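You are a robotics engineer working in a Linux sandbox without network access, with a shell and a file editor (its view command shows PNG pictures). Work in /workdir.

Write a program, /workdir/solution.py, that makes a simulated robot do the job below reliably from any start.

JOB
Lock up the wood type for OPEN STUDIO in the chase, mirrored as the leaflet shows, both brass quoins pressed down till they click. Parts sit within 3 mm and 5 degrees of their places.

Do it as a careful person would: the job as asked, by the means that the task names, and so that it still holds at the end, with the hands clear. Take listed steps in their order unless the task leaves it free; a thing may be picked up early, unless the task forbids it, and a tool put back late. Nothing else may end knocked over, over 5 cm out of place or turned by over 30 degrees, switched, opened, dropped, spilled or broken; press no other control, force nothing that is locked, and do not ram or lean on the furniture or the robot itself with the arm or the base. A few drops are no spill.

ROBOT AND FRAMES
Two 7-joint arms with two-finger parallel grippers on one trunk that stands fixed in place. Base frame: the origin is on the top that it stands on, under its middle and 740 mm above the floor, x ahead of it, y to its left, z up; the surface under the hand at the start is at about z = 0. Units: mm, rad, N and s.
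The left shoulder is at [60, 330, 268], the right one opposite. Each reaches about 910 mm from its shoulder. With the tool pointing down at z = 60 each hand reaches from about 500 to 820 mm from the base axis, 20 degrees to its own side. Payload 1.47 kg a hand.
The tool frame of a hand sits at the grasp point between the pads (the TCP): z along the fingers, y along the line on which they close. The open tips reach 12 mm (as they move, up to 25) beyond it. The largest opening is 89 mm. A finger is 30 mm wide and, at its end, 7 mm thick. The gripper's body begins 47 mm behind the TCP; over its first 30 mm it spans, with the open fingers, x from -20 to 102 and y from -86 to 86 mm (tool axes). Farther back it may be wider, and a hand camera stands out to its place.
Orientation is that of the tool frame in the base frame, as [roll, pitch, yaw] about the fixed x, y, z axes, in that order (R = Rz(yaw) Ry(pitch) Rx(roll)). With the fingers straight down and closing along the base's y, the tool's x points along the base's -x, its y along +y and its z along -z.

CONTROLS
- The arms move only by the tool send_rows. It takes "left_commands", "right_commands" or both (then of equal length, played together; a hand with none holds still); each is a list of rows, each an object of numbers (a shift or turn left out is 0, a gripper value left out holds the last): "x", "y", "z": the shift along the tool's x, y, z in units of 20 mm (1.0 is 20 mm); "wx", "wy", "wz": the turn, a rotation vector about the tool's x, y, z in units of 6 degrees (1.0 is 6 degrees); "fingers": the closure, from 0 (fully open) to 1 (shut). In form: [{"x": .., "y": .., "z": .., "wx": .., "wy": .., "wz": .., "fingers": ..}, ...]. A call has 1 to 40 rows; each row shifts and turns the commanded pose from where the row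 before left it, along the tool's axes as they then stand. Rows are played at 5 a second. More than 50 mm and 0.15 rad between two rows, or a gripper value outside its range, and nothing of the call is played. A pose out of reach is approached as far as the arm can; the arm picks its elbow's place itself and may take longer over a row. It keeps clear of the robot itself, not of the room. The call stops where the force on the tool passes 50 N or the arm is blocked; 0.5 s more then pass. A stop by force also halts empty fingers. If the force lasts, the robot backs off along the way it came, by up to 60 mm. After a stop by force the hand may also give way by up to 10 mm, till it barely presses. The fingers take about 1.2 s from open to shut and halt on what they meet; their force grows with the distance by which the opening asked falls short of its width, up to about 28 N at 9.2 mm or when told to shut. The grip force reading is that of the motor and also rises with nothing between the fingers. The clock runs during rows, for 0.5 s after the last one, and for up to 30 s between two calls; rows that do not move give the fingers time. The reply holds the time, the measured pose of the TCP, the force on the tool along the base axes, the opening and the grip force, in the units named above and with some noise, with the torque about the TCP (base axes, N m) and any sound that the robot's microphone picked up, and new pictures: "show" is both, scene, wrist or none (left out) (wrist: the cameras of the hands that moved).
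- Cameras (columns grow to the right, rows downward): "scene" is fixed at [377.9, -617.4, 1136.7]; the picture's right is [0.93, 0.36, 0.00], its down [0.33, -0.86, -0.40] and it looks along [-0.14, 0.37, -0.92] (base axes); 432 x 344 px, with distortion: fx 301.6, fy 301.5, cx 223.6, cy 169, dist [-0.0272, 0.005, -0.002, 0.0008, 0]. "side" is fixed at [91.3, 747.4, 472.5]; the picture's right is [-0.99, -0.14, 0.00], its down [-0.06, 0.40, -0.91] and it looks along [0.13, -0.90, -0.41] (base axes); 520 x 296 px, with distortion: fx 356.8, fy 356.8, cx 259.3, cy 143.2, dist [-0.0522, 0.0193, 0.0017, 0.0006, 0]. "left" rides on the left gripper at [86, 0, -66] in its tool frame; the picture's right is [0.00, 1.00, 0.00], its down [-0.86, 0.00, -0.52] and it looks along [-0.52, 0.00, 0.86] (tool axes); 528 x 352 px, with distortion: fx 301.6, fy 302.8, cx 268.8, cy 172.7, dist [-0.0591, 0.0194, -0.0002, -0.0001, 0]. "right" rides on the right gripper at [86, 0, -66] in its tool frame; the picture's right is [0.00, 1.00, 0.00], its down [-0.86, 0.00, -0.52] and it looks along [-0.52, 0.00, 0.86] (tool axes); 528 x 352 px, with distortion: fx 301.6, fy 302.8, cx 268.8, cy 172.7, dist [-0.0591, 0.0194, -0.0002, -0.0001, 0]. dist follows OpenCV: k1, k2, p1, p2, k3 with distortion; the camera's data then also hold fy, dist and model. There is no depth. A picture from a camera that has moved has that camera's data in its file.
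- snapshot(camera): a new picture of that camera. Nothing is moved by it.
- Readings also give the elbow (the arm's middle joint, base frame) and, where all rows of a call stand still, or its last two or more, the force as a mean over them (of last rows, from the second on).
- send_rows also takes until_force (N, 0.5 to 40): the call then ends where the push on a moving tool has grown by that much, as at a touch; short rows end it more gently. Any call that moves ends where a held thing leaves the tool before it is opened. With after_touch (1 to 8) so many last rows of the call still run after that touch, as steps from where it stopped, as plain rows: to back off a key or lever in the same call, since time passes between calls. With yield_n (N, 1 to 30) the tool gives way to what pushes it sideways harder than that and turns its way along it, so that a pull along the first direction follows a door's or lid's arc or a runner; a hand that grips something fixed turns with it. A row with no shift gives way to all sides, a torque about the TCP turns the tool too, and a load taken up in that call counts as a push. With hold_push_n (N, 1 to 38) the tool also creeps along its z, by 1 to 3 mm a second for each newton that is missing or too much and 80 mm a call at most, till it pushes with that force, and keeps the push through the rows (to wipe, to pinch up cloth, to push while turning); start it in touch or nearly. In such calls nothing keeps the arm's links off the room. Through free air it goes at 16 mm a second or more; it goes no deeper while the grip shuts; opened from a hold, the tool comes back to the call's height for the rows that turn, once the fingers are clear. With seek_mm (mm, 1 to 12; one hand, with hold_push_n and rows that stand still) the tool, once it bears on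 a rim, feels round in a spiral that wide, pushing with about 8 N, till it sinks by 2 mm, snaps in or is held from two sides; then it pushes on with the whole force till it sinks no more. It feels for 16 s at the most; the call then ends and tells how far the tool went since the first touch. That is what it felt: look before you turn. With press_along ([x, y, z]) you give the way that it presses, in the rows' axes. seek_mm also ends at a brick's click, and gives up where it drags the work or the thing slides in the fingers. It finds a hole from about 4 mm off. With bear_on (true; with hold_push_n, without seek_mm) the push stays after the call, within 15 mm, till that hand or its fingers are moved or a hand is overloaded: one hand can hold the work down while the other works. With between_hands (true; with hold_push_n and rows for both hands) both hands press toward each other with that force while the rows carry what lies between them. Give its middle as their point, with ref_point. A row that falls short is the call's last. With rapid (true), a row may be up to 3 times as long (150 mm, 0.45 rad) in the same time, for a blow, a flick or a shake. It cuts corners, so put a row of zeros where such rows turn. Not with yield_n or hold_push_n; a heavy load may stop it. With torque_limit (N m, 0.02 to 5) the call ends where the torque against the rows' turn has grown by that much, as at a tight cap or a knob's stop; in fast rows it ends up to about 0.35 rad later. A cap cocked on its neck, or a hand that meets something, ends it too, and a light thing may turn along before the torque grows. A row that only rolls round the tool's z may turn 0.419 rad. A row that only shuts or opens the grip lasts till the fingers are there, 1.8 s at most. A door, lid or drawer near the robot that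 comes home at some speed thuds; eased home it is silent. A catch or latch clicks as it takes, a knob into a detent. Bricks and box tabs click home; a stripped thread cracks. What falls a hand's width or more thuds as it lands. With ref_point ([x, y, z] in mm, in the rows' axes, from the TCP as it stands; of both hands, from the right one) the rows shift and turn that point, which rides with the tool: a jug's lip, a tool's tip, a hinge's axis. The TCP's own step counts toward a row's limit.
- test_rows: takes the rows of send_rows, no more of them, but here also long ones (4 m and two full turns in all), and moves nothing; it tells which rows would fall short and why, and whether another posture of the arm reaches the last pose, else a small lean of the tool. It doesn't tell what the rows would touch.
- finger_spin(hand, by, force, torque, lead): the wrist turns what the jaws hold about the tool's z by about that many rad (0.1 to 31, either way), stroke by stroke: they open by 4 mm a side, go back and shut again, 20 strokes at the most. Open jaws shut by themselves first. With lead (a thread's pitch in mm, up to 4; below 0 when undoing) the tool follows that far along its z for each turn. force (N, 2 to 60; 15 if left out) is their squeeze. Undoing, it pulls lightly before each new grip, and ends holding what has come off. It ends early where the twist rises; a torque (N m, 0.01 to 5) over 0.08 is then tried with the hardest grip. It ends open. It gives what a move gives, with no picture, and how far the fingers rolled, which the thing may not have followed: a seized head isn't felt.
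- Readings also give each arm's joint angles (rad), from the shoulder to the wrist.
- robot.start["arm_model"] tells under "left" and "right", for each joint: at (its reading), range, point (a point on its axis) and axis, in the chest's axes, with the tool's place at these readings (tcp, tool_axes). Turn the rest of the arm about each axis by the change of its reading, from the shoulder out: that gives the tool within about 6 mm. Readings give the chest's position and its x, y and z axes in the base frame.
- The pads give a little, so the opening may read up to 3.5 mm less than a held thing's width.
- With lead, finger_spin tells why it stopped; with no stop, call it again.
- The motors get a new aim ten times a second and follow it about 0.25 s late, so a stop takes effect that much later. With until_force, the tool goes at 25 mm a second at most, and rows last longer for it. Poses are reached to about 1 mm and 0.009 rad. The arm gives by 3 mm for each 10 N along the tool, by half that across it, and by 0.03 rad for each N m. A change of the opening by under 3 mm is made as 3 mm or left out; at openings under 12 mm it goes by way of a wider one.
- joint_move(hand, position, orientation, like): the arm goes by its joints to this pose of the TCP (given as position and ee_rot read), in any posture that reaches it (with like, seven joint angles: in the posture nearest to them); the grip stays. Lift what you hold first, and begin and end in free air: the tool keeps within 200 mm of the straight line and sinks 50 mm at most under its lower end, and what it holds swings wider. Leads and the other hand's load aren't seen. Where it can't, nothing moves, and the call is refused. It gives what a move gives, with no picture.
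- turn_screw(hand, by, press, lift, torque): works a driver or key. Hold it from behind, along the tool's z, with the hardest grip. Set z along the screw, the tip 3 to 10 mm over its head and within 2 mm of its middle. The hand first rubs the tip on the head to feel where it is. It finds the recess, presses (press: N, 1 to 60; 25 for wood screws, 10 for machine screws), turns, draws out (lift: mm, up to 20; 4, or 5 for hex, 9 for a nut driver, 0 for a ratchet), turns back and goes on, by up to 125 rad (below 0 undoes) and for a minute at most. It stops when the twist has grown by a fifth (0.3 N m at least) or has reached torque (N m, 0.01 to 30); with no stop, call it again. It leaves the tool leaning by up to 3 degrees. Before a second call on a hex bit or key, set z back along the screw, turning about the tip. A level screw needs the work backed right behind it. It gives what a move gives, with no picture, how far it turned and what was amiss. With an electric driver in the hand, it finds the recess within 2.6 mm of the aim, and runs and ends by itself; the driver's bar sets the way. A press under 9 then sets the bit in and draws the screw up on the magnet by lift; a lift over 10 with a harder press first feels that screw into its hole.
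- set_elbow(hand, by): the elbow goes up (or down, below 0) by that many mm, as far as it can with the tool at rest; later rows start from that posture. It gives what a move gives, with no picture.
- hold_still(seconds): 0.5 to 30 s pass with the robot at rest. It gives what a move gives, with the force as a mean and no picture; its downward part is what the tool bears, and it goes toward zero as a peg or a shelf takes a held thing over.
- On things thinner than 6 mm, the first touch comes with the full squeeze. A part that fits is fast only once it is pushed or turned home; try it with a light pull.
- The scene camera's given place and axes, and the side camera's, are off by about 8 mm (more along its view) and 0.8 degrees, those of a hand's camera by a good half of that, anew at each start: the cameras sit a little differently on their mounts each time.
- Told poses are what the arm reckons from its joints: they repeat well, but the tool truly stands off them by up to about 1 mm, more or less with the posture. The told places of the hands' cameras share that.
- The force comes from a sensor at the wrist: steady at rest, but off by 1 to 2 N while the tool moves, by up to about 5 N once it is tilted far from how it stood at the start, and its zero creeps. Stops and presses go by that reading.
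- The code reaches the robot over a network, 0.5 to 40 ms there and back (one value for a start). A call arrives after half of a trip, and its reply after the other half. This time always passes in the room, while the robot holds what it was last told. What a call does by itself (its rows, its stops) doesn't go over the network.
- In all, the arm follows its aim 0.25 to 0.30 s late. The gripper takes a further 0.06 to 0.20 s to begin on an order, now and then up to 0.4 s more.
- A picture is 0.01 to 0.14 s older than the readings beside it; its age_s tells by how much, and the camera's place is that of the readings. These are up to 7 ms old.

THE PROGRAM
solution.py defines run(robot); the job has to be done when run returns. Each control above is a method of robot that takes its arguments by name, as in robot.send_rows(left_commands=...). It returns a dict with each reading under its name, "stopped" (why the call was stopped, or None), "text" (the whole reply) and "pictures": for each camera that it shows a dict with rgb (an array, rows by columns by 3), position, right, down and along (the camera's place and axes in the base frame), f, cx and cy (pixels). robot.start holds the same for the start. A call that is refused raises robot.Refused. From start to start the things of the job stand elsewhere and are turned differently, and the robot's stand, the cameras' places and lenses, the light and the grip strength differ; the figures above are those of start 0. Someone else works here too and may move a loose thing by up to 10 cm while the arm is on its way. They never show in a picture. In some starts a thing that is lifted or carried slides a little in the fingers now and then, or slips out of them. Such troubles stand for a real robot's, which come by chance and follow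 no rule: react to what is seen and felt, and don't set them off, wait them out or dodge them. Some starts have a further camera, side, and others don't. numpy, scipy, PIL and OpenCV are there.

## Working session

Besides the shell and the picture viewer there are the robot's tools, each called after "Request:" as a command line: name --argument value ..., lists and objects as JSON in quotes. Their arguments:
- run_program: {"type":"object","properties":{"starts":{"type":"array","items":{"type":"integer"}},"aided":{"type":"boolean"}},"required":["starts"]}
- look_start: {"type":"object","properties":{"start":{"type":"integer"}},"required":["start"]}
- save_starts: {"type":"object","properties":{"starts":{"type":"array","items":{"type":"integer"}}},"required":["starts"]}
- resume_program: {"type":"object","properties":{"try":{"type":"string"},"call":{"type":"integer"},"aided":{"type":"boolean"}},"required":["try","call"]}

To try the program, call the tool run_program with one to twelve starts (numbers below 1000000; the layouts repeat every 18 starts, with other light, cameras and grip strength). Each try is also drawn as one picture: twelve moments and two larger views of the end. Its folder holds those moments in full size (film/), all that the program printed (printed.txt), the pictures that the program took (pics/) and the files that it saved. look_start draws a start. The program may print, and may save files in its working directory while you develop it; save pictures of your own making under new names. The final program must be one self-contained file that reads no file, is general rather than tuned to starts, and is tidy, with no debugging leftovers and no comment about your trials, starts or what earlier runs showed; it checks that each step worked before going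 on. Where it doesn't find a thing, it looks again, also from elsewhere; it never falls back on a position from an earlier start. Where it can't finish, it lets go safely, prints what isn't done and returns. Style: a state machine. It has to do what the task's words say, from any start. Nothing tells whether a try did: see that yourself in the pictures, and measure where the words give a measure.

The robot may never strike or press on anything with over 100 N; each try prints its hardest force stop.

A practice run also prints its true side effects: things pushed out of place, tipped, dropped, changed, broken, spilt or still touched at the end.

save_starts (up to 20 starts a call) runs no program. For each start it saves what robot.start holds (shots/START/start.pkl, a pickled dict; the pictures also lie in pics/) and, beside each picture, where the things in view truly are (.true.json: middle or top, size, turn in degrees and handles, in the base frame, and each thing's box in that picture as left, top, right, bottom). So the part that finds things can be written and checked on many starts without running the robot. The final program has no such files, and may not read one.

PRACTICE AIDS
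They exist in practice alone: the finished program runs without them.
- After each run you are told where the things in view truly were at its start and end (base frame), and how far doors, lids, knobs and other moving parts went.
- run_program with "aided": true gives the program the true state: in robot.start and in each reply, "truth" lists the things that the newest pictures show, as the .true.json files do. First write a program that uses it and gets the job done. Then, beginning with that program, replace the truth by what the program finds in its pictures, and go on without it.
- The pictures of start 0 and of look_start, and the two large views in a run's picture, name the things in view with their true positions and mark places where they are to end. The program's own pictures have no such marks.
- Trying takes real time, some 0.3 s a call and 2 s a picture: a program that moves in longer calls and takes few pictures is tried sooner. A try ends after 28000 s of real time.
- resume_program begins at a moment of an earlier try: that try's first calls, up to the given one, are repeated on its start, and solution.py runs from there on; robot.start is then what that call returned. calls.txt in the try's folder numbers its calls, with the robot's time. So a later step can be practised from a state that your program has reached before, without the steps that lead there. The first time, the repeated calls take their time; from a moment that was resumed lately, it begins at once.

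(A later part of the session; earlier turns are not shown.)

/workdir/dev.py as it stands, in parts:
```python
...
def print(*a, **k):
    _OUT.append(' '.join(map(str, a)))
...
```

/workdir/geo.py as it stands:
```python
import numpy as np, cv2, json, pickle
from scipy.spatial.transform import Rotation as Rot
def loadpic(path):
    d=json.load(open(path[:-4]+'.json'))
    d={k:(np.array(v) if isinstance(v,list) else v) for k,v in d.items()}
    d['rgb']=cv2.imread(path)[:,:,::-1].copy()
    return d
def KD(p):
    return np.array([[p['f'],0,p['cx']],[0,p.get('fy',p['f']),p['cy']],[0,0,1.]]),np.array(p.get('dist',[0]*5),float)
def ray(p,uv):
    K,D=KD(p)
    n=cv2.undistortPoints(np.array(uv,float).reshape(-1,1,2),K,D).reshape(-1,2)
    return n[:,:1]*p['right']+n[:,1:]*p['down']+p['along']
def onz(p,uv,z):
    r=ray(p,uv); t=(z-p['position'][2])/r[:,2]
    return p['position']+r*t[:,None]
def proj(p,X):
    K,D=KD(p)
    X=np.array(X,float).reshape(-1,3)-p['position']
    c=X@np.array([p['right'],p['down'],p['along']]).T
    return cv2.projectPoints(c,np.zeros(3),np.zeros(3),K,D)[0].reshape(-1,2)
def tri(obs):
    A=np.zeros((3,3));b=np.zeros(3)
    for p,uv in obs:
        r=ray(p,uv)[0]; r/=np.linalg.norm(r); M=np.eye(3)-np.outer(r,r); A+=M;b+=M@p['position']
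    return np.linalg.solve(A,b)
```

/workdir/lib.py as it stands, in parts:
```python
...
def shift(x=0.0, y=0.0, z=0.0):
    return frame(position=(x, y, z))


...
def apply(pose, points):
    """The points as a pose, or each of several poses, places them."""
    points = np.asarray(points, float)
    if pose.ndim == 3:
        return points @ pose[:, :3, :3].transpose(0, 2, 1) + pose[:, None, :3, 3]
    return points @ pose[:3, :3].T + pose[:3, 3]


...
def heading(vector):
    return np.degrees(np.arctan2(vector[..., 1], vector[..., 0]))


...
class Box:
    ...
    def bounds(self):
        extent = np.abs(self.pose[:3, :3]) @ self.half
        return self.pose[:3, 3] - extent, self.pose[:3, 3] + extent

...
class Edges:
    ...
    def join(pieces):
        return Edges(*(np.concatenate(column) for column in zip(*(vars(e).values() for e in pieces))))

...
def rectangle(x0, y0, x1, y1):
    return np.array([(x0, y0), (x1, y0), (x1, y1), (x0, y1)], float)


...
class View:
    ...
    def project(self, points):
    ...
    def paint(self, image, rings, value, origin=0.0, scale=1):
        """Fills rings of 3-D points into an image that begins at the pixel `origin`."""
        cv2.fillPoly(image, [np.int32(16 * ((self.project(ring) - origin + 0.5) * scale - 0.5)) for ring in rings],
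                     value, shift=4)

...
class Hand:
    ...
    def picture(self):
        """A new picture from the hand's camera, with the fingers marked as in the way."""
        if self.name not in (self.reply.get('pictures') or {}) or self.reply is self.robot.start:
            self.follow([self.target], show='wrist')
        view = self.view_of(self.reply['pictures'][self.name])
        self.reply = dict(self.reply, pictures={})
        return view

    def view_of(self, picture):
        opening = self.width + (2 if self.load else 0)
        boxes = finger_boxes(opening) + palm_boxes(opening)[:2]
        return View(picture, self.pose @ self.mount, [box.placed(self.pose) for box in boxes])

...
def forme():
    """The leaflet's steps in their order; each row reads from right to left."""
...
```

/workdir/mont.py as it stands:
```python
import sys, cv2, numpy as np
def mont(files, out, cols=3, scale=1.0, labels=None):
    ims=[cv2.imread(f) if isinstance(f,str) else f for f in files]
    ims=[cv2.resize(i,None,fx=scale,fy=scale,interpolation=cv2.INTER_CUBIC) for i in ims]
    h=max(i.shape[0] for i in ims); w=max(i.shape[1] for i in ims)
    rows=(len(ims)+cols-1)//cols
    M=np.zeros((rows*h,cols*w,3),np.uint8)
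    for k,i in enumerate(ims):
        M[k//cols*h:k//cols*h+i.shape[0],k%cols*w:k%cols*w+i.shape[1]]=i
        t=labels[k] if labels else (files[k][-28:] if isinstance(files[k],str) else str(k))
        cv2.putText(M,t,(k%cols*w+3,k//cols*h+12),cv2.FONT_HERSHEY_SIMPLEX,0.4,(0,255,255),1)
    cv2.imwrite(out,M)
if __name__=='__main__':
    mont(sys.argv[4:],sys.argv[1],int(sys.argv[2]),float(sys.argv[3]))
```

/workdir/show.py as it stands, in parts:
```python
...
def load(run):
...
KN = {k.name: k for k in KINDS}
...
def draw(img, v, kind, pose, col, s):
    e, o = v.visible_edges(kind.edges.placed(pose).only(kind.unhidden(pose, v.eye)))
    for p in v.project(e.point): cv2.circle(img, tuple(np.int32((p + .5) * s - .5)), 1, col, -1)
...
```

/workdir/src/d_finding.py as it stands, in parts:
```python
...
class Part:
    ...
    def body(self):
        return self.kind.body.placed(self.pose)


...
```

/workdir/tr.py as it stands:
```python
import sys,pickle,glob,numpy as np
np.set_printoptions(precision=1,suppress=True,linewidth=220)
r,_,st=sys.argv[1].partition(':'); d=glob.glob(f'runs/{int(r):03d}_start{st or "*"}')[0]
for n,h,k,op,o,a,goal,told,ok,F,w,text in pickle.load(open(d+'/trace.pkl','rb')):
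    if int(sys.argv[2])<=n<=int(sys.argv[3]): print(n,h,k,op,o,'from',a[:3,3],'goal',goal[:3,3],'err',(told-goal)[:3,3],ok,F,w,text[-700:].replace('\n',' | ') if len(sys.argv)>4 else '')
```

View /workdir/v/show.png

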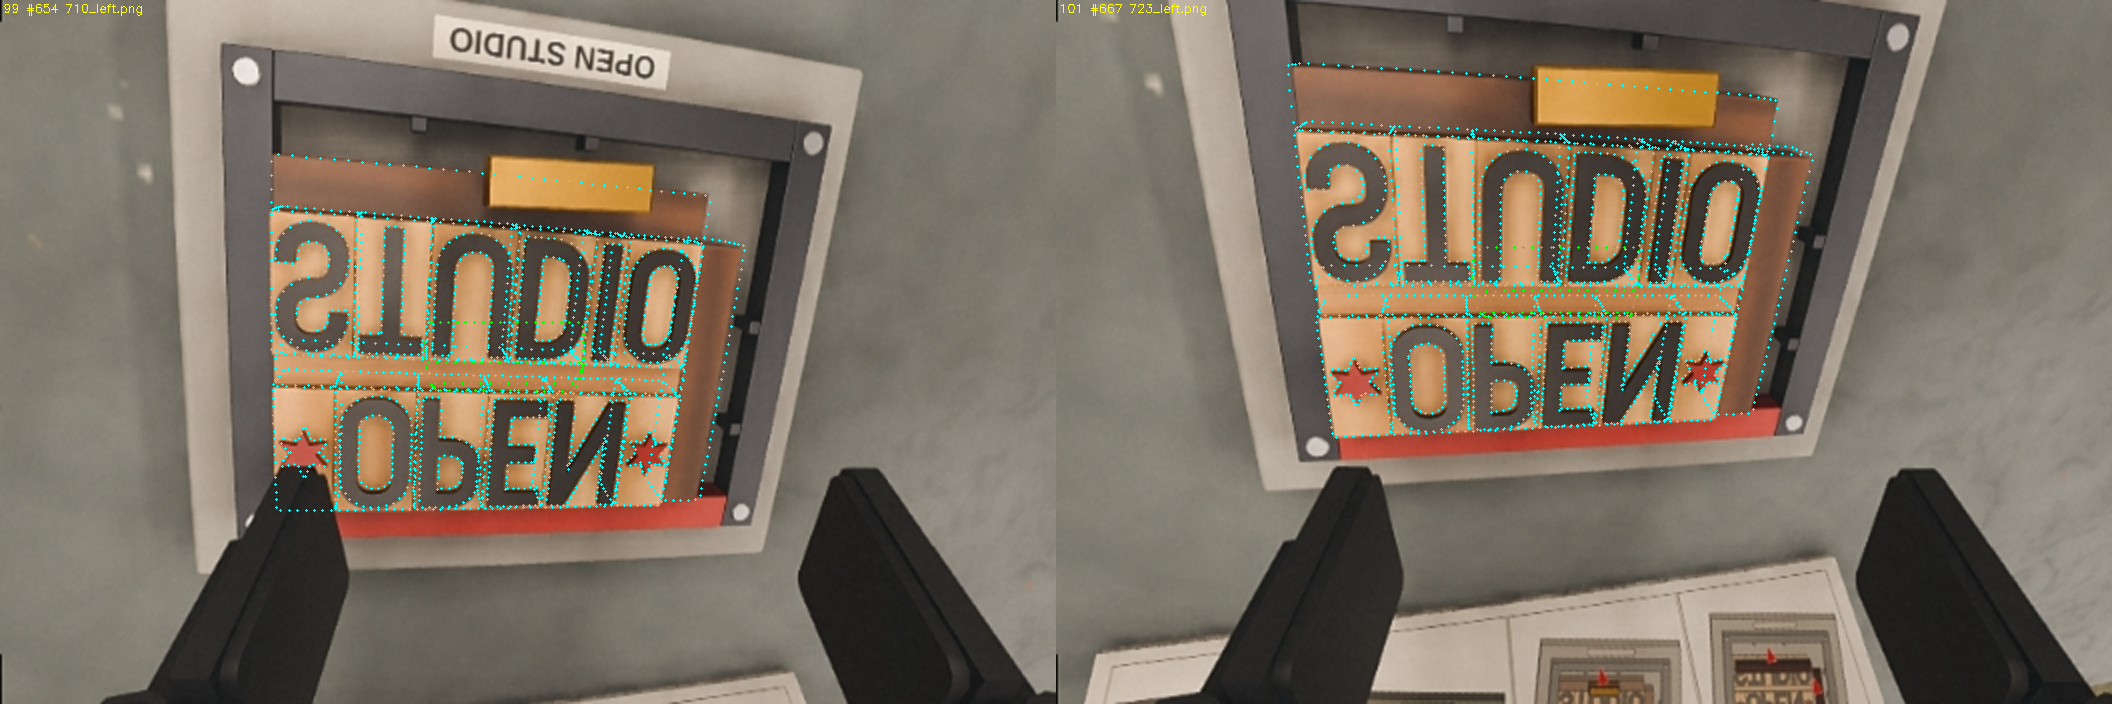

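```bash
cd /workdir && sed -n 296,356p runs/025_start52/out.txt | cut -c1-230
```

```text
#641 t=1211 RUMMAGE long quoin [left]
  found long quoin[413.6 439.2   7.7] up[-1.0, -0.0, -0.0]:0.89
#645 t=1213 APPROACH long quoin [left]
  long quoin at [412.9 439.1   7.7] up [-1. -0. -0.] score 0.86 left w56.0 o72.0 lean 20 rest True q [ 30.  -4. -24. 139.  21.  55.  54.] -> PICK
#647 t=1215 PICK long quoin [left]
#651 t=1223 SET_ASIDE long quoin [left]
  in hand long quoin moved [-0.   0.2  0.3] turned [-0.1  0.8  0.1] score 0.91 w 56.1
    #655 send_rows left t=1231.3 at [499.1, 519.7, 23.5] F [0.5, -0.1, 0.5] w 56.1 stopped in row 13 (left hand): TOUCH  
#657 t=1234 APPROACH long quoin [left]
  long quoin at [500.3 500.3  11. ] up [-0.  0.  1.] score 0.92 left w15.400000000000004 o31.400000000000006 lean 0 rest False q [ 30.   7.  -9. 125.   2.  48.  20.] -> PICK
#659 t=1238 PICK long quoin [left]
#663 t=1245 INSERT long quoin [left]
  in hand long quoin moved [ 0.  -0.   0.2] turned [-0.  -0.4  0.1] score 0.87 w 15.9
#669 t=1256 PRESS long quoin [left]
    #672 send_rows left t=1264.9 at [305.4, 212.6, 66.4] F [0.2, 0.8, 1.3] w 0.0 stopped in row 31 (left hand): TOUCH  
    #673 send_rows left t=1266.0 at [304.5, 212.8, 95.4] F [0.7, 0.3, -0.7] w 0.0  {'heard': 'snap'} 
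  forme long bar(-0.4,-0.0,0.0|0.81) short bar(0.0,0.0,0.2|0.85) long quoin(0.0,0.0,0.0|0.80) off [0.4 0.2 0. ]
#673 t=1266 PRESS long quoin [left]
    #676 send_rows left t=1275.0 at [305.3, 212.6, 66.4] F [-0.4, 1.0, 1.8] w 0.0 stopped in row 33 (left hand): TOUCH  
  forme long bar(-0.4,-0.0,0.0|0.81) short bar(0.0,0.0,0.2|0.85) long quoin(0.0,0.0,0.0|0.80) off [0.4 0.2 0. ]
#677 t=1276 PRESS long quoin [left]
    #680 send_rows left t=1284.8 at [304.8, 213.5, 66.4] F [0.0, 1.0, 0.9] w 0.0 stopped in row 31 (left hand): TOUCH  
  forme long bar(-0.4,-0.0,0.0|0.81) short bar(0.0,0.0,0.2|0.85) long quoin(0.0,0.0,0.0|0.80) off [0.4 0.2 0. ]
#681 t=1286 INSPECT short quoin [left]
  forme star(-0.3,-0.0,0.4|0.70) O(-0.2,-0.0,0.1|0.82) P(-0.6,-0.0,0.3|0.79) E(-0.3,-0.0,0.1|0.84) N(-0.5,-0.0,0.2|0.82) star(-0.3,-0.0,0.1|0.75) reglet(-0.7,-0.0,0.2|0.85) S(0.0,0.0,0.1|0.82) T(-0.3,0.0,0.0|0.79) U(-0.2,-0.0,0.1|
#683 t=1288 APPROACH short quoin [left]
  short quoin at [330.8  11.8   7.7] up [-1. -0. -0.] score 0.86 left w40.0 o56.0 lean 30 rest True q [-21.  17. -46. 118.  36.  75.  31.] -> PICK
#685 t=1290 PICK short quoin [left]
#689 t=1298 SET_ASIDE short quoin [left]
  in hand short quoin moved [ 0.  -0.3  0. ] turned [-0.1 -1.7  0. ] score 0.78 w 39.9
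    #693 send_rows left t=1307.3 at [372.5, -36.3, 26.7] F [0.4, -0.1, 0.1] w 39.9 stopped in row 13 (left hand): TOUCH  
#695 t=1310 APPROACH short quoin [left]
    #696 set_elbow left t=1311.6 at [372.1, -36.8, 82.4] F [1.6, -0.2, -0.2] w 54.0   [  19.   51.   18.   81.   26.   97. -142.]
  short quoin at [350.2 -40.8  11. ] up [-0.  0.  1.] score 0.90 left w15.4 o31.4 lean 0 rest False q [-38.   7. -14. 124.   2.  49.  27.] -> PICK
#698 t=1315 PICK short quoin [left]
#702 t=1323 INSERT short quoin [left]
INSERT: the left hand stopped on its way: INJECTED short quoin
#705 t=1325 RECOVER short quoin [left]
#708 t=1327 RUMMAGE short quoin [left]
  found short quoin[341.7  57.9   7.7] up[-1.0, -0.0, -0.0]:0.85
#712 t=1330 APPROACH short quoin [left]
  short quoin at [341.8  57.8   7.7] up [-1. -0.  0.] score 0.89 left w40.0 o56.0 lean 30 rest True q [-41.  17. -12. 113.  16.  80.  17.] -> PICK
#714 t=1333 PICK short quoin [left]
#718 t=1342 SET_ASIDE short quoin [left]
  in hand short quoin moved [-0.  -0.1 -0.5] turned [-0.1 -1.7  0.1] score 0.75 w 39.9
    #722 send_rows left t=1351.0 at [372.3, -36.5, 26.7] F [1.3, 0.1, 0.4] w 39.9 stopped in row 14 (left hand): TOUCH  
#724 t=1354 APPROACH short quoin [left]
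  short quoin at [349.9 -41.4  11. ] up [-0.  0.  1.] score 0.90 left w15.4 o31.4 lean 0 rest False q [-38.   6. -14. 125.   2.  48.  26.] -> PICK
#726 t=1358 PICK short quoin [left]
#730 t=1365 INSERT short quoin [left]
  in hand short quoin moved [0.  0.2 0. ] turned [ 0.1 -0.9 -0.1] score 0.87 w 15.9
#736 t=1377 PRESS short quoin [left]
    #739 send_rows left t=1386.0 at [388.7, 317.5, 66.5] F [-0.4, 0.2, 1.3] w 0.0 stopped in row 33 (left hand): TOUCH {'heard': 'snap'} 
  forme short bar(0.0,0.0,0.2|0.85) long quoin(0.0,0.0,0.7|0.88) short quoin(0.0,0.0,0.0|0.80) off [0.2 0.2 0. ]
#740 t=1387 INSPECT short quoin [left]
  forme star(0.0,0.0,0.0|0.83) O(0.0,0.0,0.5|0.81) P(-0.1,-0.0,0.4|0.75) E(0.0,0.0,0.0|0.79) N(0.0,0.0,0.0|0.78) star(0.0,0.0,0.1|0.75) reglet(-0.7,-0.0,0.2|0.85) S(0.0,0.0,0.4|0.82) T(0.0,0.0,0.1|0.79) U(0.0,-0.0,0.3|0.78) D(0.0,
#742 t=1389 FINISH short quoin [left]
not done: the long quoin has not clicked
    #745 joint_move left t=1395.9 at [211.5, 700.1, 198.8] F [1.0, 0.0, -0.8] w 88.8   [-67. -12.  -1. 134.   0.  57.  18.]
```

```bash
cd /workdir && f(){ grep -n "INJECTED\|^[A-Z_]*:\|found\|not done\|GIVE_UP" runs/025_start$1/out.txt | cut -c1-150 | tail -$2; }; for s in 39 49 51; do echo == $s; f $s 24; done
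```

```text
== 39
227:  found I[ 320.3 -188.5   40.5] up[0.78, -0.62, 0.02]:0.73
230:APPROACH: no way to take the I
234:  found I[ 320.5 -188.6   40.6] up[0.78, -0.62, 0.01]:0.72
237:APPROACH: no way to take the I
241:  found I[ 320.4 -185.5   40.5] up[0.78, 0.62, -0.01]:0.71
244:APPROACH: no way to take the I
248:  found I[ 320.3 -188.5   40.4] up[0.78, -0.62, 0.02]:0.72
251:APPROACH: no way to take the I
255:  found I[ 320.3 -188.5   40.5] up[-0.78, 0.62, 0.01]:0.70
258:APPROACH: no way to take the I
262:  found I[ 320.3 -188.6   40.4] up[-0.78, 0.62, 0.01]:0.70
265:APPROACH: no way to take the I
269:  found I[ 320.4 -185.6   40.6] up[-0.78, -0.62, -0.01]:0.71
272:APPROACH: no way to take the I
276:  found I[ 320.4 -188.6   40.5] up[0.78, -0.62, 0.01]:0.74
279:APPROACH: no way to take the I
283:  found I[ 320.3 -185.5   40.3] up[0.78, 0.62, -0.02]:0.71
285:#587 t=1141 GIVE_UP I [left]
287:not done: the I is not in the chase
288:not done: the O is not in the chase
289:not done: the long bar is not in the chase
290:not done: the short bar is not in the chase
291:not done: the long quoin is not in the chase
292:not done: the short quoin is not in the chase
== 49
66:APPROACH: no way to take the P
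69:APPROACH: no way to take the P
72:APPROACH: no way to take the P
75:APPROACH: no way to take the P
78:APPROACH: no way to take the P
81:APPROACH: no way to take the P
84:APPROACH: no way to take the P
87:APPROACH: no way to take the P
89:#182 t=284 GIVE_UP P [left]
91:not done: the P is not in the chase
92:not done: the E is not in the chase
93:not done: the N is not in the chase
94:not done: the star is not in the chase
95:not done: the reglet is not in the chase
96:not done: the S is not in the chase
97:not done: the T is not in the chase
98:not done: the U is not in the chase
99:not done: the D is not in the chase
100:not done: the I is not in the chase
101:not done: the O is not in the chase
102:not done: the long bar is not in the chase
103:not done: the short bar is not in the chase
104:not done: the long quoin is not in the chase
105:not done: the short quoin is not in the chase
== 51
250:PUSH_HOME: no room to push the long bar home
253:PUSH_HOME: no room to push the long bar home
256:PUSH_HOME: no room to push the long bar home
259:PUSH_HOME: no room to push the long bar home
272:SET_IN: the left hand stopped on its way: INJECTED short bar
275:  found short bar[388.1 110.6  29. ] up[0.0, -0.0, 1.0]:0.84
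277:PUSH_HOME: the short bar does not stand where it was pushed
280:  found short bar[392.2 111.7  29. ] up[0.0, -0.0, 1.0]:0.84
282:APPROACH: no way to take the short bar
285:APPROACH: no way to take the short bar
288:APPROACH: no way to take the short bar
291:APPROACH: no way to take the short bar
294:APPROACH: no way to take the short bar
297:APPROACH: no way to take the short bar
300:APPROACH: no way to take the short bar
303:APPROACH: no way to take the short bar
306:APPROACH: no way to take the short bar
309:APPROACH: no way to take the short bar
312:APPROACH: no way to take the short bar
313:#716 t=1238 GIVE_UP short bar [left]
315:not done: the long bar is 9.8 mm and 1 degrees off
316:not done: the short bar is not in the chase
317:not done: the long quoin is not in the chase
318:not done: the short quoin is not in the chase
```

```bash
cd /workdir && cat off.py t32.py t40.py
```

```text
"""offline: rebuild a Job from a log entry"""
from show import *
import lib
np.set_printoptions(precision=1, suppress=True, linewidth=200)
class Fake:
    def __init__(s, n): s.start = pickle.load(open(f'shots/{n % 18}/start.pkl', 'rb'))
    class Refused(Exception): pass
def job_at(run, i):
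    d, log, pics = load(run)
    if isinstance(i, str): i = next(k for k, e in enumerate(log) if e['n'] >= int(i[1:]))
    e = log[i]; j = Job(Fake(int(d.split('start')[1]))); b = j.bench
    b.chase, b.leaflet = e['chase'], e['leaflet']; b.seen[:] = e['seen'] if len(e.get('seen', ())) == len(b.seen) else True
    b.loose = [Part(KN[n], p, s, g) for n, p, s, g in e['loose']]
    b.fallen = {KN[n] for n in e['fallen']}
    for s, x in zip(b.slots, e['slots']): s.part = x and Part(s.kind, *x)
    for h in j.hands:
        if h.name == e['hand']:
            h.told = h.aim = e['tool']; h.width = e['width']; j.hand = h
            h.load = e['load'] and Part(KN[e['load'][0]], e.get('measured', e['load'][1]))
        else:
            h.told = h.aim = shift(*(h.shoulder * (1, 1, 0) + 400 * direction(68 * h.side) + 200 * Z)) @ pointing(68 * h.side + 180); h.parked = True
        h.joints = solve_arm(h.shoulder, h.told)[0][0]
    j.calibrated = True
    return j, e, view_of(e, pics[i])
from off import *
import lib, io, base64
src=open('solution.py').read()
ns={'__name__':'solution'}; exec(compile(src,'solution.py','exec'),ns)
def snap(run,n):
    d=load(run)[0]; S=pickle.load(open(d+'/snaps.pkl','rb')); k=max(m for m in S if m<=n)
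    u=ns['_U'](io.BytesIO(S[k])); u.spy=None; return u.load(),k
if __name__=='__main__':
    j,k=snap('20:42',290); print(k, j.slot.kind.name, j.hand.name)
    b=j.bench; slot=b.slots[9]; h=j.hands[1]; print(h.target[:3,3],h.joints)
    inward=j.way_home(slot); print(inward)
    slot.pushes=0; inward=j.way_home(slot)
    way, travel = b.outward(inward), max(0.0, -b.error(slot)[0] @ inward)
    hand,op,tool=j.planner.rake(slot.part,way,travel); print(hand.name,op,tool[:3,3])
    path=j.planner.route(hand,moved(tool,25*Z))
    print([(round(distance(a,c)),round(np.radians(angle_between(a,c)),3)) for a,c in zip([hand.target]+path,path)])
from off import *
run=sys.argv[1]; name=sys.argv[2]; d,log,pics=load(run); ims=[];labs=[]
for n in map(int,sys.argv[3:]):
    i=next(k for k,e in enumerate(log) if e['n']>=n); e=log[i]; v=view_of(e,pics[i]); k=KN[name]
    ps=[p for nm,p,*_ in log[min(i+1,len(log)-1)]['loose']+e['loose'] if nm==name]
    p=min(ps,key=lambda p:round(np.linalg.norm(p[:3,3]-e['tool'][:3,3])/40))
    img=cv2.resize(picture(pics[i])['rgb'],None,fx=3,fy=3,interpolation=cv2.INTER_CUBIC)
    c=np.int32(np.clip(3*v.project(p[:3,3]),180,3*v.size-180)); cut=lambda:np.ascontiguousarray(img[c[1]-180:c[1]+180,c[0]-180:c[0]+180,::-1])
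    ims.append(cut()); draw(img,v,k,p,(0,255,0),3); ims.append(cut()); labs+=[str(e['n']),str(p[:3,2].round(1))]
mont(ims,'v/show.png',4,1,labs)
```

```bash
cd /workdir && cat > t43.py <<'E'
"""t43.py run:start:kind:n ... crops round the loose part of that kind"""
from off import *
ims=[];labs=[]
for a in sys.argv[1:]:
    r,s,name,n=a.split(':'); d,log,pics=load(f'{r}:{s}'); name=name.replace('_',' ')
    i=next(k for k,e in enumerate(log) if e['n']>=int(n)); e=log[i]; v=view_of(e,pics[i]); k=KN[name]
    ps=[p for nm,p,*_ in log[min(i+1,len(log)-1)]['loose']+e['loose'] if nm==name]+[x[0] for sl,x in zip(forme(),e['slots']) if x and sl.kind is k and not k.glyph]
    p=min(ps,key=lambda p:round(np.linalg.norm(p[:3,3]-e['tool'][:3,3])/40))
    img=cv2.resize(picture(pics[i])['rgb'],None,fx=2,fy=2,interpolation=cv2.INTER_CUBIC)
    draw(img,v,k,p,(0,255,0),2)
    c=np.int32(np.clip(2*v.project(p[:3,3]),200,2*v.size-200)); ims.append(np.ascontiguousarray(img[c[1]-200:c[1]+200,c[0]-200:c[0]+200,::-1])); labs.append(a)
mont(ims,'v/show.png',4,1,labs)
E
grep -n "APPROACH long quoin\|APPROACH O" runs/025_start48/out.txt | tail -14 | cut -c1-60; grep -n "APPROACH P" runs/025_start49/out.txt | tail -3; grep -n "APPROACH short bar" runs/025_start51/out.txt | tail -2; sed -n 225,240p runs/025_start39/out.txt | cut -c1-140
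```

```text
469:#844 t=1589 APPROACH long quoin [right]
474:#850 t=1600 APPROACH long quoin [left]
483:#867 t=1617 APPROACH long quoin [left]
489:#880 t=1643 APPROACH long quoin [left]
498:#894 t=1660 APPROACH long quoin [left]
500:#896 t=1664 APPROACH long quoin [left]
510:#916 t=1694 APPROACH long quoin [left]
515:#926 t=1716 APPROACH long quoin [left]
518:#930 t=1725 APPROACH long quoin [left]
521:#936 t=1734 APPROACH long quoin [left]
524:#942 t=1744 APPROACH long quoin [left]
527:#948 t=1753 APPROACH long quoin [left]
530:#954 t=1762 APPROACH long quoin [left]
533:#960 t=1771 APPROACH long quoin [left]
80:#164 t=259 APPROACH P [left]
83:#170 t=268 APPROACH P [left]
86:#176 t=276 APPROACH P [left]
308:#706 t=1221 APPROACH short bar [left]
311:#712 t=1230 APPROACH short bar [left]
#499 t=981 RUMMAGE I [left]
  rummaged in 6 s
  found I[ 320.3 -188.5   40.5] up[0.78, -0.62, 0.02]:0.73
  cpu 8.2
#507 t=991 APPROACH I [left]
APPROACH: no way to take the I
#507 t=991 RECOVER I [left]
#509 t=1000 RUMMAGE I [left]
  rummaged in 6 s
  found I[ 320.5 -188.6   40.6] up[0.78, -0.62, 0.01]:0.72
  cpu 8.1
#517 t=1011 APPROACH I [left]
APPROACH: no way to take the I
#517 t=1011 RECOVER I [left]
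#519 t=1019 RUMMAGE I [left]
  rummaged in 5 s
```

```bash
cd /workdir && OMP_NUM_THREADS=1 python3 t43.py 25:48:long_quoin:928 25:48:O:680 25:49:P:166 25:49:P:172 25:39:I:501 25:39:I:505 25:51:short_bar:708 25:51:long_bar:600
```

```text
Traceback (most recent call last):
  File "/workdir/t43.py", line 8, in <module>
    p=min(ps,key=lambda p:round(np.linalg.norm(p[:3,3]-e['tool'][:3,3])/40))
ValueError: min() iterable argument is empty
```

View /workdir/v/show.png

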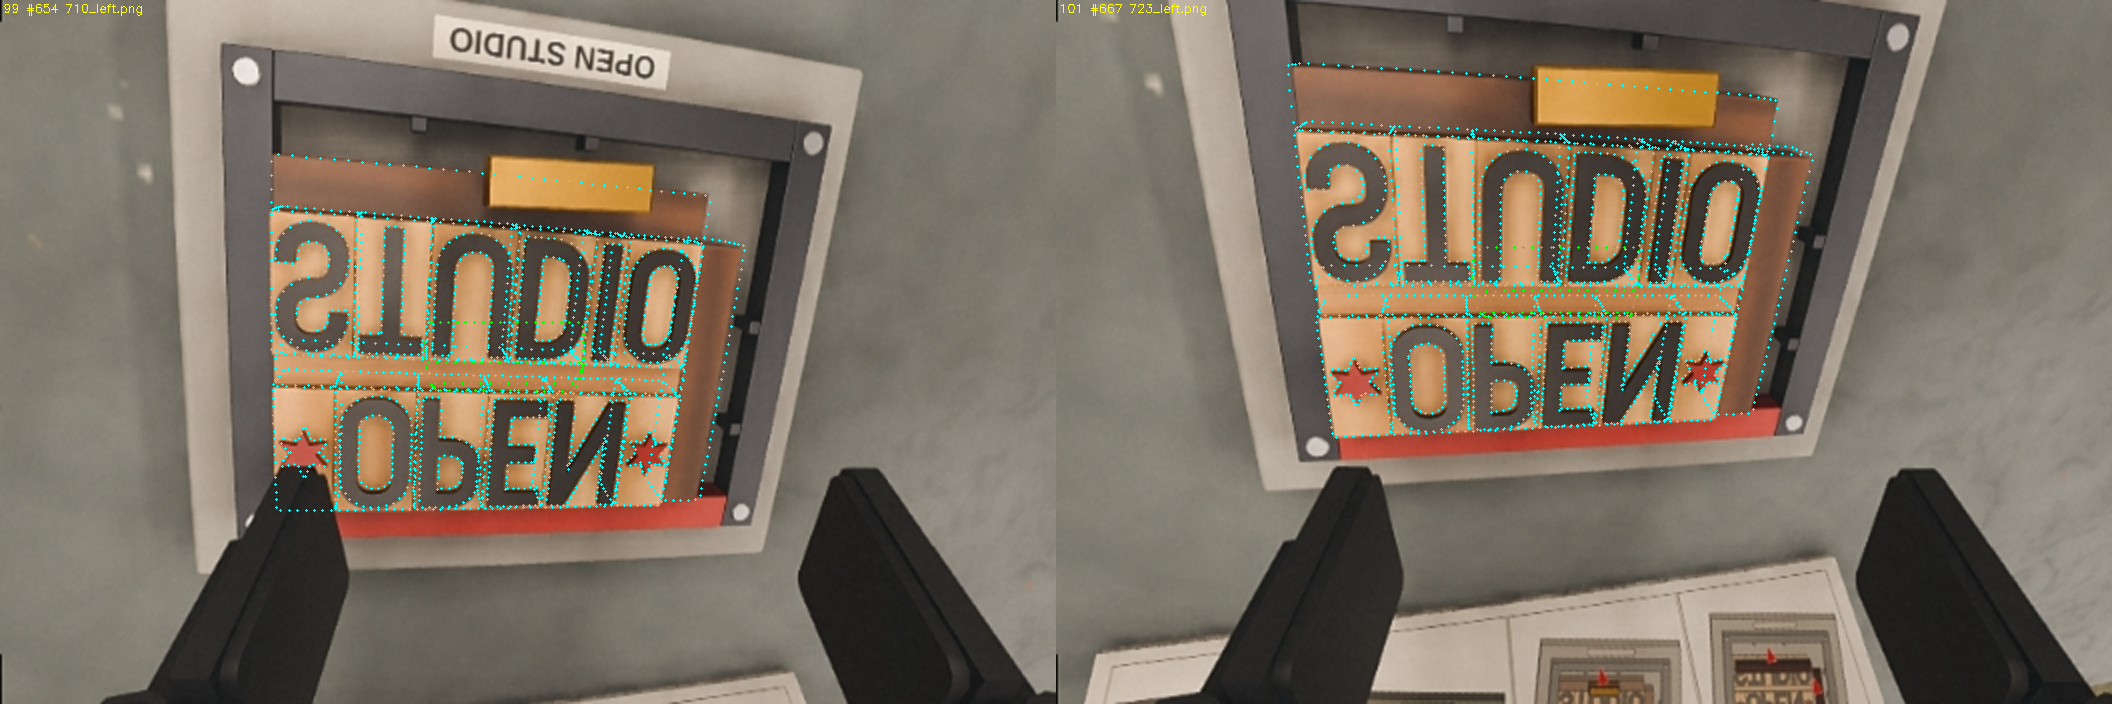

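```bash
cd /workdir && cat > t43.py <<'E'
"""t43.py run:start:n:x:y ... crops round a point, with the known loose parts"""
from off import *
ims=[];labs=[]
for a in sys.argv[1:]:
    r,s,n,x,y=a.split(':'); d,log,pics=load(f'{r}:{s}')
    i=next(k for k,e in enumerate(log) if e['n']>=int(n)); e=log[i]; v=view_of(e,pics[i]); p=np.array([float(x),float(y),25])
    img=cv2.resize(picture(pics[i])['rgb'],None,fx=2,fy=2,interpolation=cv2.INTER_CUBIC)
    for nm,q,*_ in e['loose']: draw(img,v,KN[nm],q,(0,255,0),2)
    c=np.int32(np.clip(2*v.project(p),200,2*v.size-200)); ims.append(np.ascontiguousarray(img[c[1]-200:c[1]+200,c[0]-200:c[0]+200,::-1])); labs.append(a)
mont(ims,'v/show.png',4,1,labs)
E
OMP_NUM_THREADS=1 python3 t43.py 25:48:928:305:193 25:48:680:347:178 25:49:166:414:354 25:49:172:414:354 25:39:501:320:-188 25:39:505:320:-188 25:51:708:392:111 25:51:600:330:40 && echo ok
```

```text
ok
```

View /workdir/v/show.png

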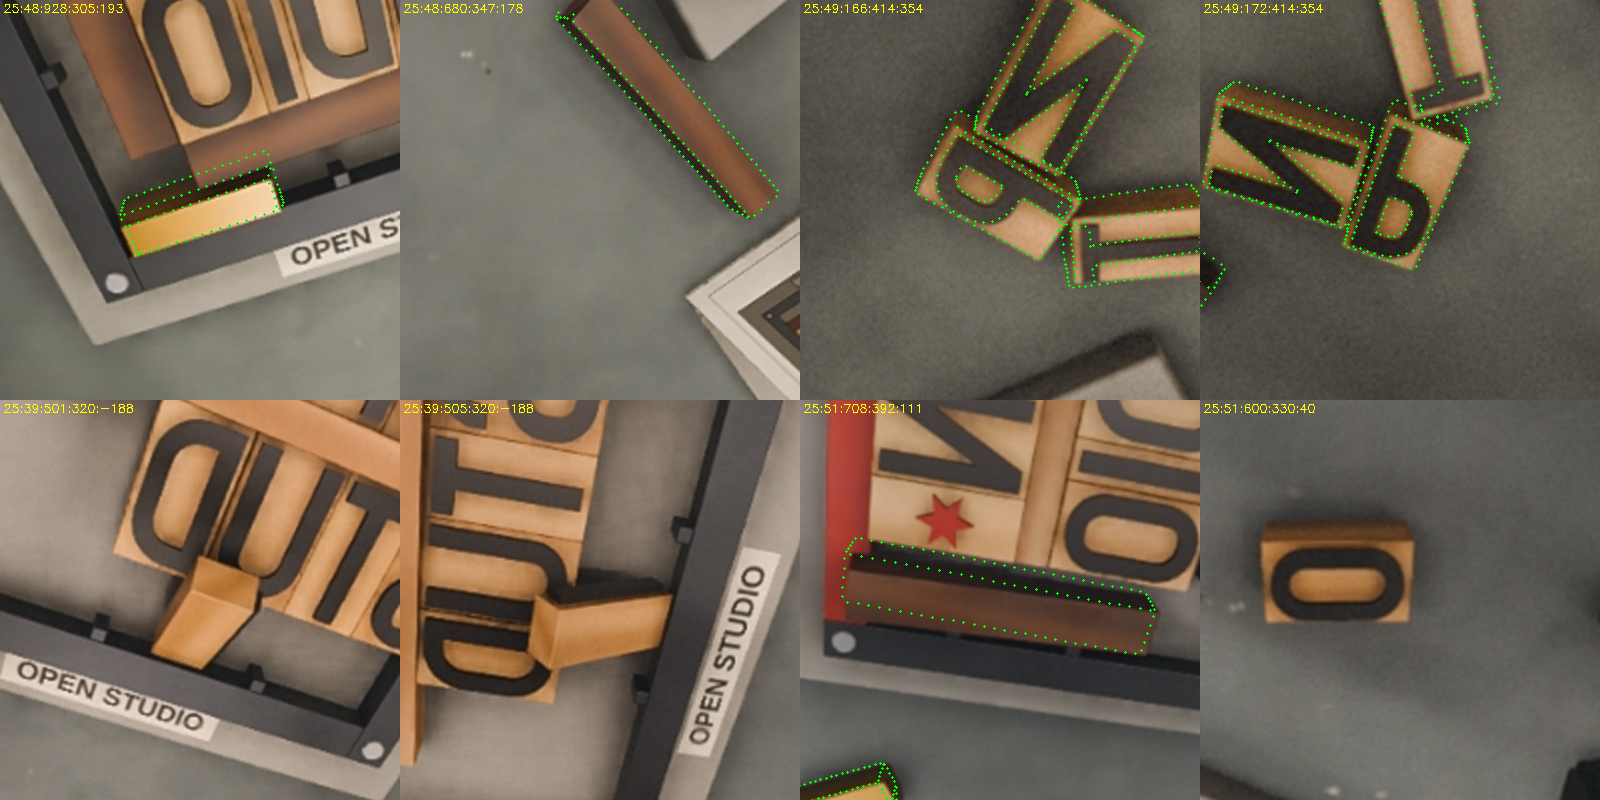

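```bash
cd /workdir && grep -n "reglet" runs/025_start39/out.txt | cut -c1-200 | sed -n 2,24p; cat > t44.py <<'E'
from off import *
for run,n in (('25:37',654),('25:37',667),('25:48',928),('25:52',742),('25:51',708),('25:36',9999),('25:41',9999),('25:53',9999)):
    d,log,pics=load(run); i=next((k for k,e in enumerate(log) if e['n']>=n),len(log)-1); e=log[i]; v=view_of(e,pics[i]); out={}
    for sl,x in zip(forme(),e['slots']):
        if not x: continue
        k=sl.kind; m=np.zeros(v.size[::-1],np.uint8); top=x[0]@shift(z=k.body.bounds()[1][2]) if x[0][2,2]>.9 else None
        if top is None: continue
        v.paint(m,[apply(top,np.c_[rectangle(*(-k.size[:2]/2+3),*(k.size[:2]/2-3)),np.zeros(4)])],1)
        c=v.chroma[(m>0)&(v.warm>.9)]
        out.setdefault(k.stuff,[]).append(c)
    print(run,n,' | '.join(f"{s} hue {np.percentile(heading(np.concatenate(c)),(5,50,95)).round()} sat {np.percentile(np.concatenate(c).sum(1),(5,50,95)).round(2).tolist()}" for s,c in out.items() if len(np.concatenate(c))))
E
OMP_NUM_THREADS=1 python3 t44.py
```

```text
96:#228 t=450 APPROACH reglet [left]
97:  reglet at [315.5  67.3   6. ] up [-1. -0.  0.] score 0.92 left w18.0 o34.0 lean 0 rest False q [-10.  -9. -42. 142.  -9.  45.  63.] -> PICK
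98:#230 t=452 PICK reglet [left]
99:#234 t=459 HAND_OVER reglet [left]
100:  in hand reglet moved [-0.   0.5  3.7] turned [ 0.1  2.2 -0.3] score 0.84 w 17.6
101:#245 t=481 SET_IN reglet [right]
102:SET_IN: the right hand stopped on its way: INJECTED reglet
103:#248 t=485 RECOVER reglet [right]
104:#251 t=487 RUMMAGE reglet [right]
106:  found reglet[ 339.5 -114.2   34.3] up[-0.99, 0.11, 0.03]:0.88
108:#259 t=498 APPROACH reglet [right]
109:  reglet at [ 339.8 -115.    34.3] up [-1.   0.1  0. ] score 0.89 right w18.0 o34.0 lean 7 rest False q [ 13. -18.  27. 146.  17.  45. -58.] -> PICK
110:#261 t=511 PICK reglet [right]
111:#265 t=518 HAND_OVER reglet [right]
112:  in hand reglet moved [-0.  -0.4  2.8] turned [-0.   2.1  0.3] score 0.81 w 17.6
113:#276 t=539 SET_IN reglet [left]
114:  in hand reglet moved [0.  1.5 6.5] turned [-0.7  5.5 -1.2] score 0.74 w 12.0
115:#283 t=555 PUSH_HOME reglet [left]
117:  forme N(-0.0,-0.0,0.1|0.84) star(-0.3,0.0,0.2|0.87) reglet(0.0,0.0,0.0|0.80) off [ 0.4 -0.2  0. ]
128:  forme star(-0.6,-0.0,0.0|0.82) reglet(0.0,0.0,0.0|0.80) S(0.0,0.0,0.1|0.75) off [0.3 0.2 0. ]
144:  forme reglet(0.0,0.0,0.0|0.80) S(0.0,0.0,0.6|0.78) T(0.0,0.0,0.2|0.78) off [ 0.3 -0.5  0. ]
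25:37 654 wood hue [37. 45. 51.] sat [0.31, 0.44, 0.65] | dark hue [21. 29. 66.] sat [0.34, 0.5, 0.95]
25:37 667 wood hue [38. 46. 52.] sat [0.32, 0.46, 0.66] | dark hue [22. 29. 70.] sat [0.34, 0.49, 1.16]
25:48 928 wood hue [36. 42. 49.] sat [0.3, 0.41, 0.58] | dark hue [24. 30. 34.] sat [0.4, 0.51, 0.63]
25:52 742 wood hue [34. 42. 48.] sat [0.29, 0.39, 0.57] | dark hue [22. 30. 36.] sat [0.33, 0.48, 0.65] | brass hue [72. 73. 74.] sat [1.28, 1.38, 1.47]
25:51 708 wood hue [37. 46. 50.] sat [0.34, 0.48, 0.68] | dark hue [21. 26. 34.] sat [0.37, 0.46, 0.65]
25:36 9999 wood hue [36. 50. 55.] sat [0.35, 0.59, 0.77] | dark hue [19. 28. 34.] sat [0.35, 0.48, 0.63] | brass hue [50. 76. 78.] sat [0.3, 1.86, 2.22]
25:41 9999 wood hue [38. 49. 53.] sat [0.36, 0.61, 0.81] | dark hue [19. 27. 34.] sat [0.32, 0.48, 0.62] | brass hue [51. 74. 76.] sat [0.38, 1.68, 1.9]
25:53 9999 wood hue [38. 48. 53.] sat [0.36, 0.54, 0.76] | dark hue [23. 31. 36.] sat [0.45, 0.59, 0.66] | brass hue [49. 74. 76.] sat [0.31, 1.58, 1.74]
```

```bash
cd /workdir && sed -n 110,120p runs/025_start39/out.txt | cut -c1-200; OMP_NUM_THREADS=1 python3 show.py 25:39 n277 n284 n305 n500; OMP_NUM_THREADS=1 python3 tr.py 25:39 276 290 2>&1 | cut -c1-220 | head -20
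```

```text
#261 t=511 PICK reglet [right]
#265 t=518 HAND_OVER reglet [right]
  in hand reglet moved [-0.  -0.4  2.8] turned [-0.   2.1  0.3] score 0.81 w 17.6
#276 t=539 SET_IN reglet [left]
  in hand reglet moved [0.  1.5 6.5] turned [-0.7  5.5 -1.2] score 0.74 w 12.0
#283 t=555 PUSH_HOME reglet [left]
    #289 send_rows left t=569.3 at [420.6, -187.6, 50.0] F [-1.7, -0.6, -0.3] w 88.8 stopped in row 20 (left hand): TOUCH  
  forme N(-0.0,-0.0,0.1|0.84) star(-0.3,0.0,0.2|0.87) reglet(0.0,0.0,0.0|0.80) off [ 0.4 -0.2  0. ]
#292 t=574 APPROACH S [left]
    #293 set_elbow left t=576.0 at [387.5, -186.5, 151.0] F [-0.9, -0.7, -0.4] w 88.3   [ 43.  28.  23.  98. -35.  53.  -6.]
    #296 joint_move left t=583.5 at [211.3, 701.9, 201.8] F [-0.1, -0.7, -0.1] w 88.3   [-69. -11.   1. 133.   0.  58.   6.]
276 right 19 88.8 {} from [508.6  31.8 150.5] goal [ 209.3 -701.   200. ] err [-0.1  0.5 -1.6] True [0.2, 0.2, 0.4] 88.3 
278 left 16 None {'show': 'wrist'} from [409.5  96.7 101.1] goal [ 368.3 -137.3   89.8] err [ 0.5 -0.3 -0.2] True [0.0, -0.3, 0.0] 12.0 
279 left 1 None {} from [ 368.8 -137.6   89.6] goal [ 367.2 -134.4   81. ] err [-0.1  0.2 -1.2] True [-0.2, -0.6, 0.4] 12.0 
280 left 8 None {'until_force': 5} from [ 367.1 -134.2   79.8] goal [ 367.2 -134.4   54.8] err [0.5 0.1 0. ] True [-0.4, -0.4, 0.3] 12.0 
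281 left 22 None {'until_force': 2.5} from [ 367.7 -134.3   54.8] goal [ 367.4 -144.4   54.8] err [ 0.2 -0.4  1.2] True [-0.5, -0.4, 0.2] 12.0 
282 left 1 21.485283839156203 {} from [ 367.6 -144.8   56. ] goal [ 367.4 -144.5   55.2] err [ 0.2 -0.3  0.8] True [-0.5, -0.4, 0.2] 20.8 
283 left 2 None {} from [ 367.6 -144.8   56. ] goal [ 367.5 -142.1   55.4] err [0.1 0.3 0.5] True [-0.1, -0.9, 0.2] 20.8 
284 left 4 None {} from [ 367.6 -141.8   55.9] goal [ 367.5 -142.    84.4] err [-0.   0.2  0.3] True [-0.4, -0.3, 0.5] 20.8 
286 left 24 88.8 {} from [ 367.5 -141.8   84.7] goal [ 397.3 -187.    86. ] err [ 0.3 -0.3  0.6] True [-0.9, -0.7, -0.6] 88.3 
287 left 2 None {} from [ 397.6 -187.3   86.6] goal [ 397.3 -187.    75. ] err [-0.4 -0.1  0.5] True [-0.6, -0.3, -0.5] 88.3 
288 left 6 None {'until_force': 5} from [ 396.9 -187.1   75.5] goal [ 397.3 -187.    50.4] err [ 0.2  0.  -0.1] True [-1.0, -0.5, -0.4] 88.3 
289 left 20 None {'until_force': 4} from [ 397.5 -187.    50.3] goal [ 424.  -187.    50.4] err [-3.4 -0.6 -0.4] False [-1.7, -0.6, -0.3] 88.8 
290 left 6 None {} from [ 420.6 -187.6   50. ] goal [ 414.6 -187.6   76. ] err [-0.7  0.5  0.6] True [-0.7, -1.0, -0.6] 88.3 
```

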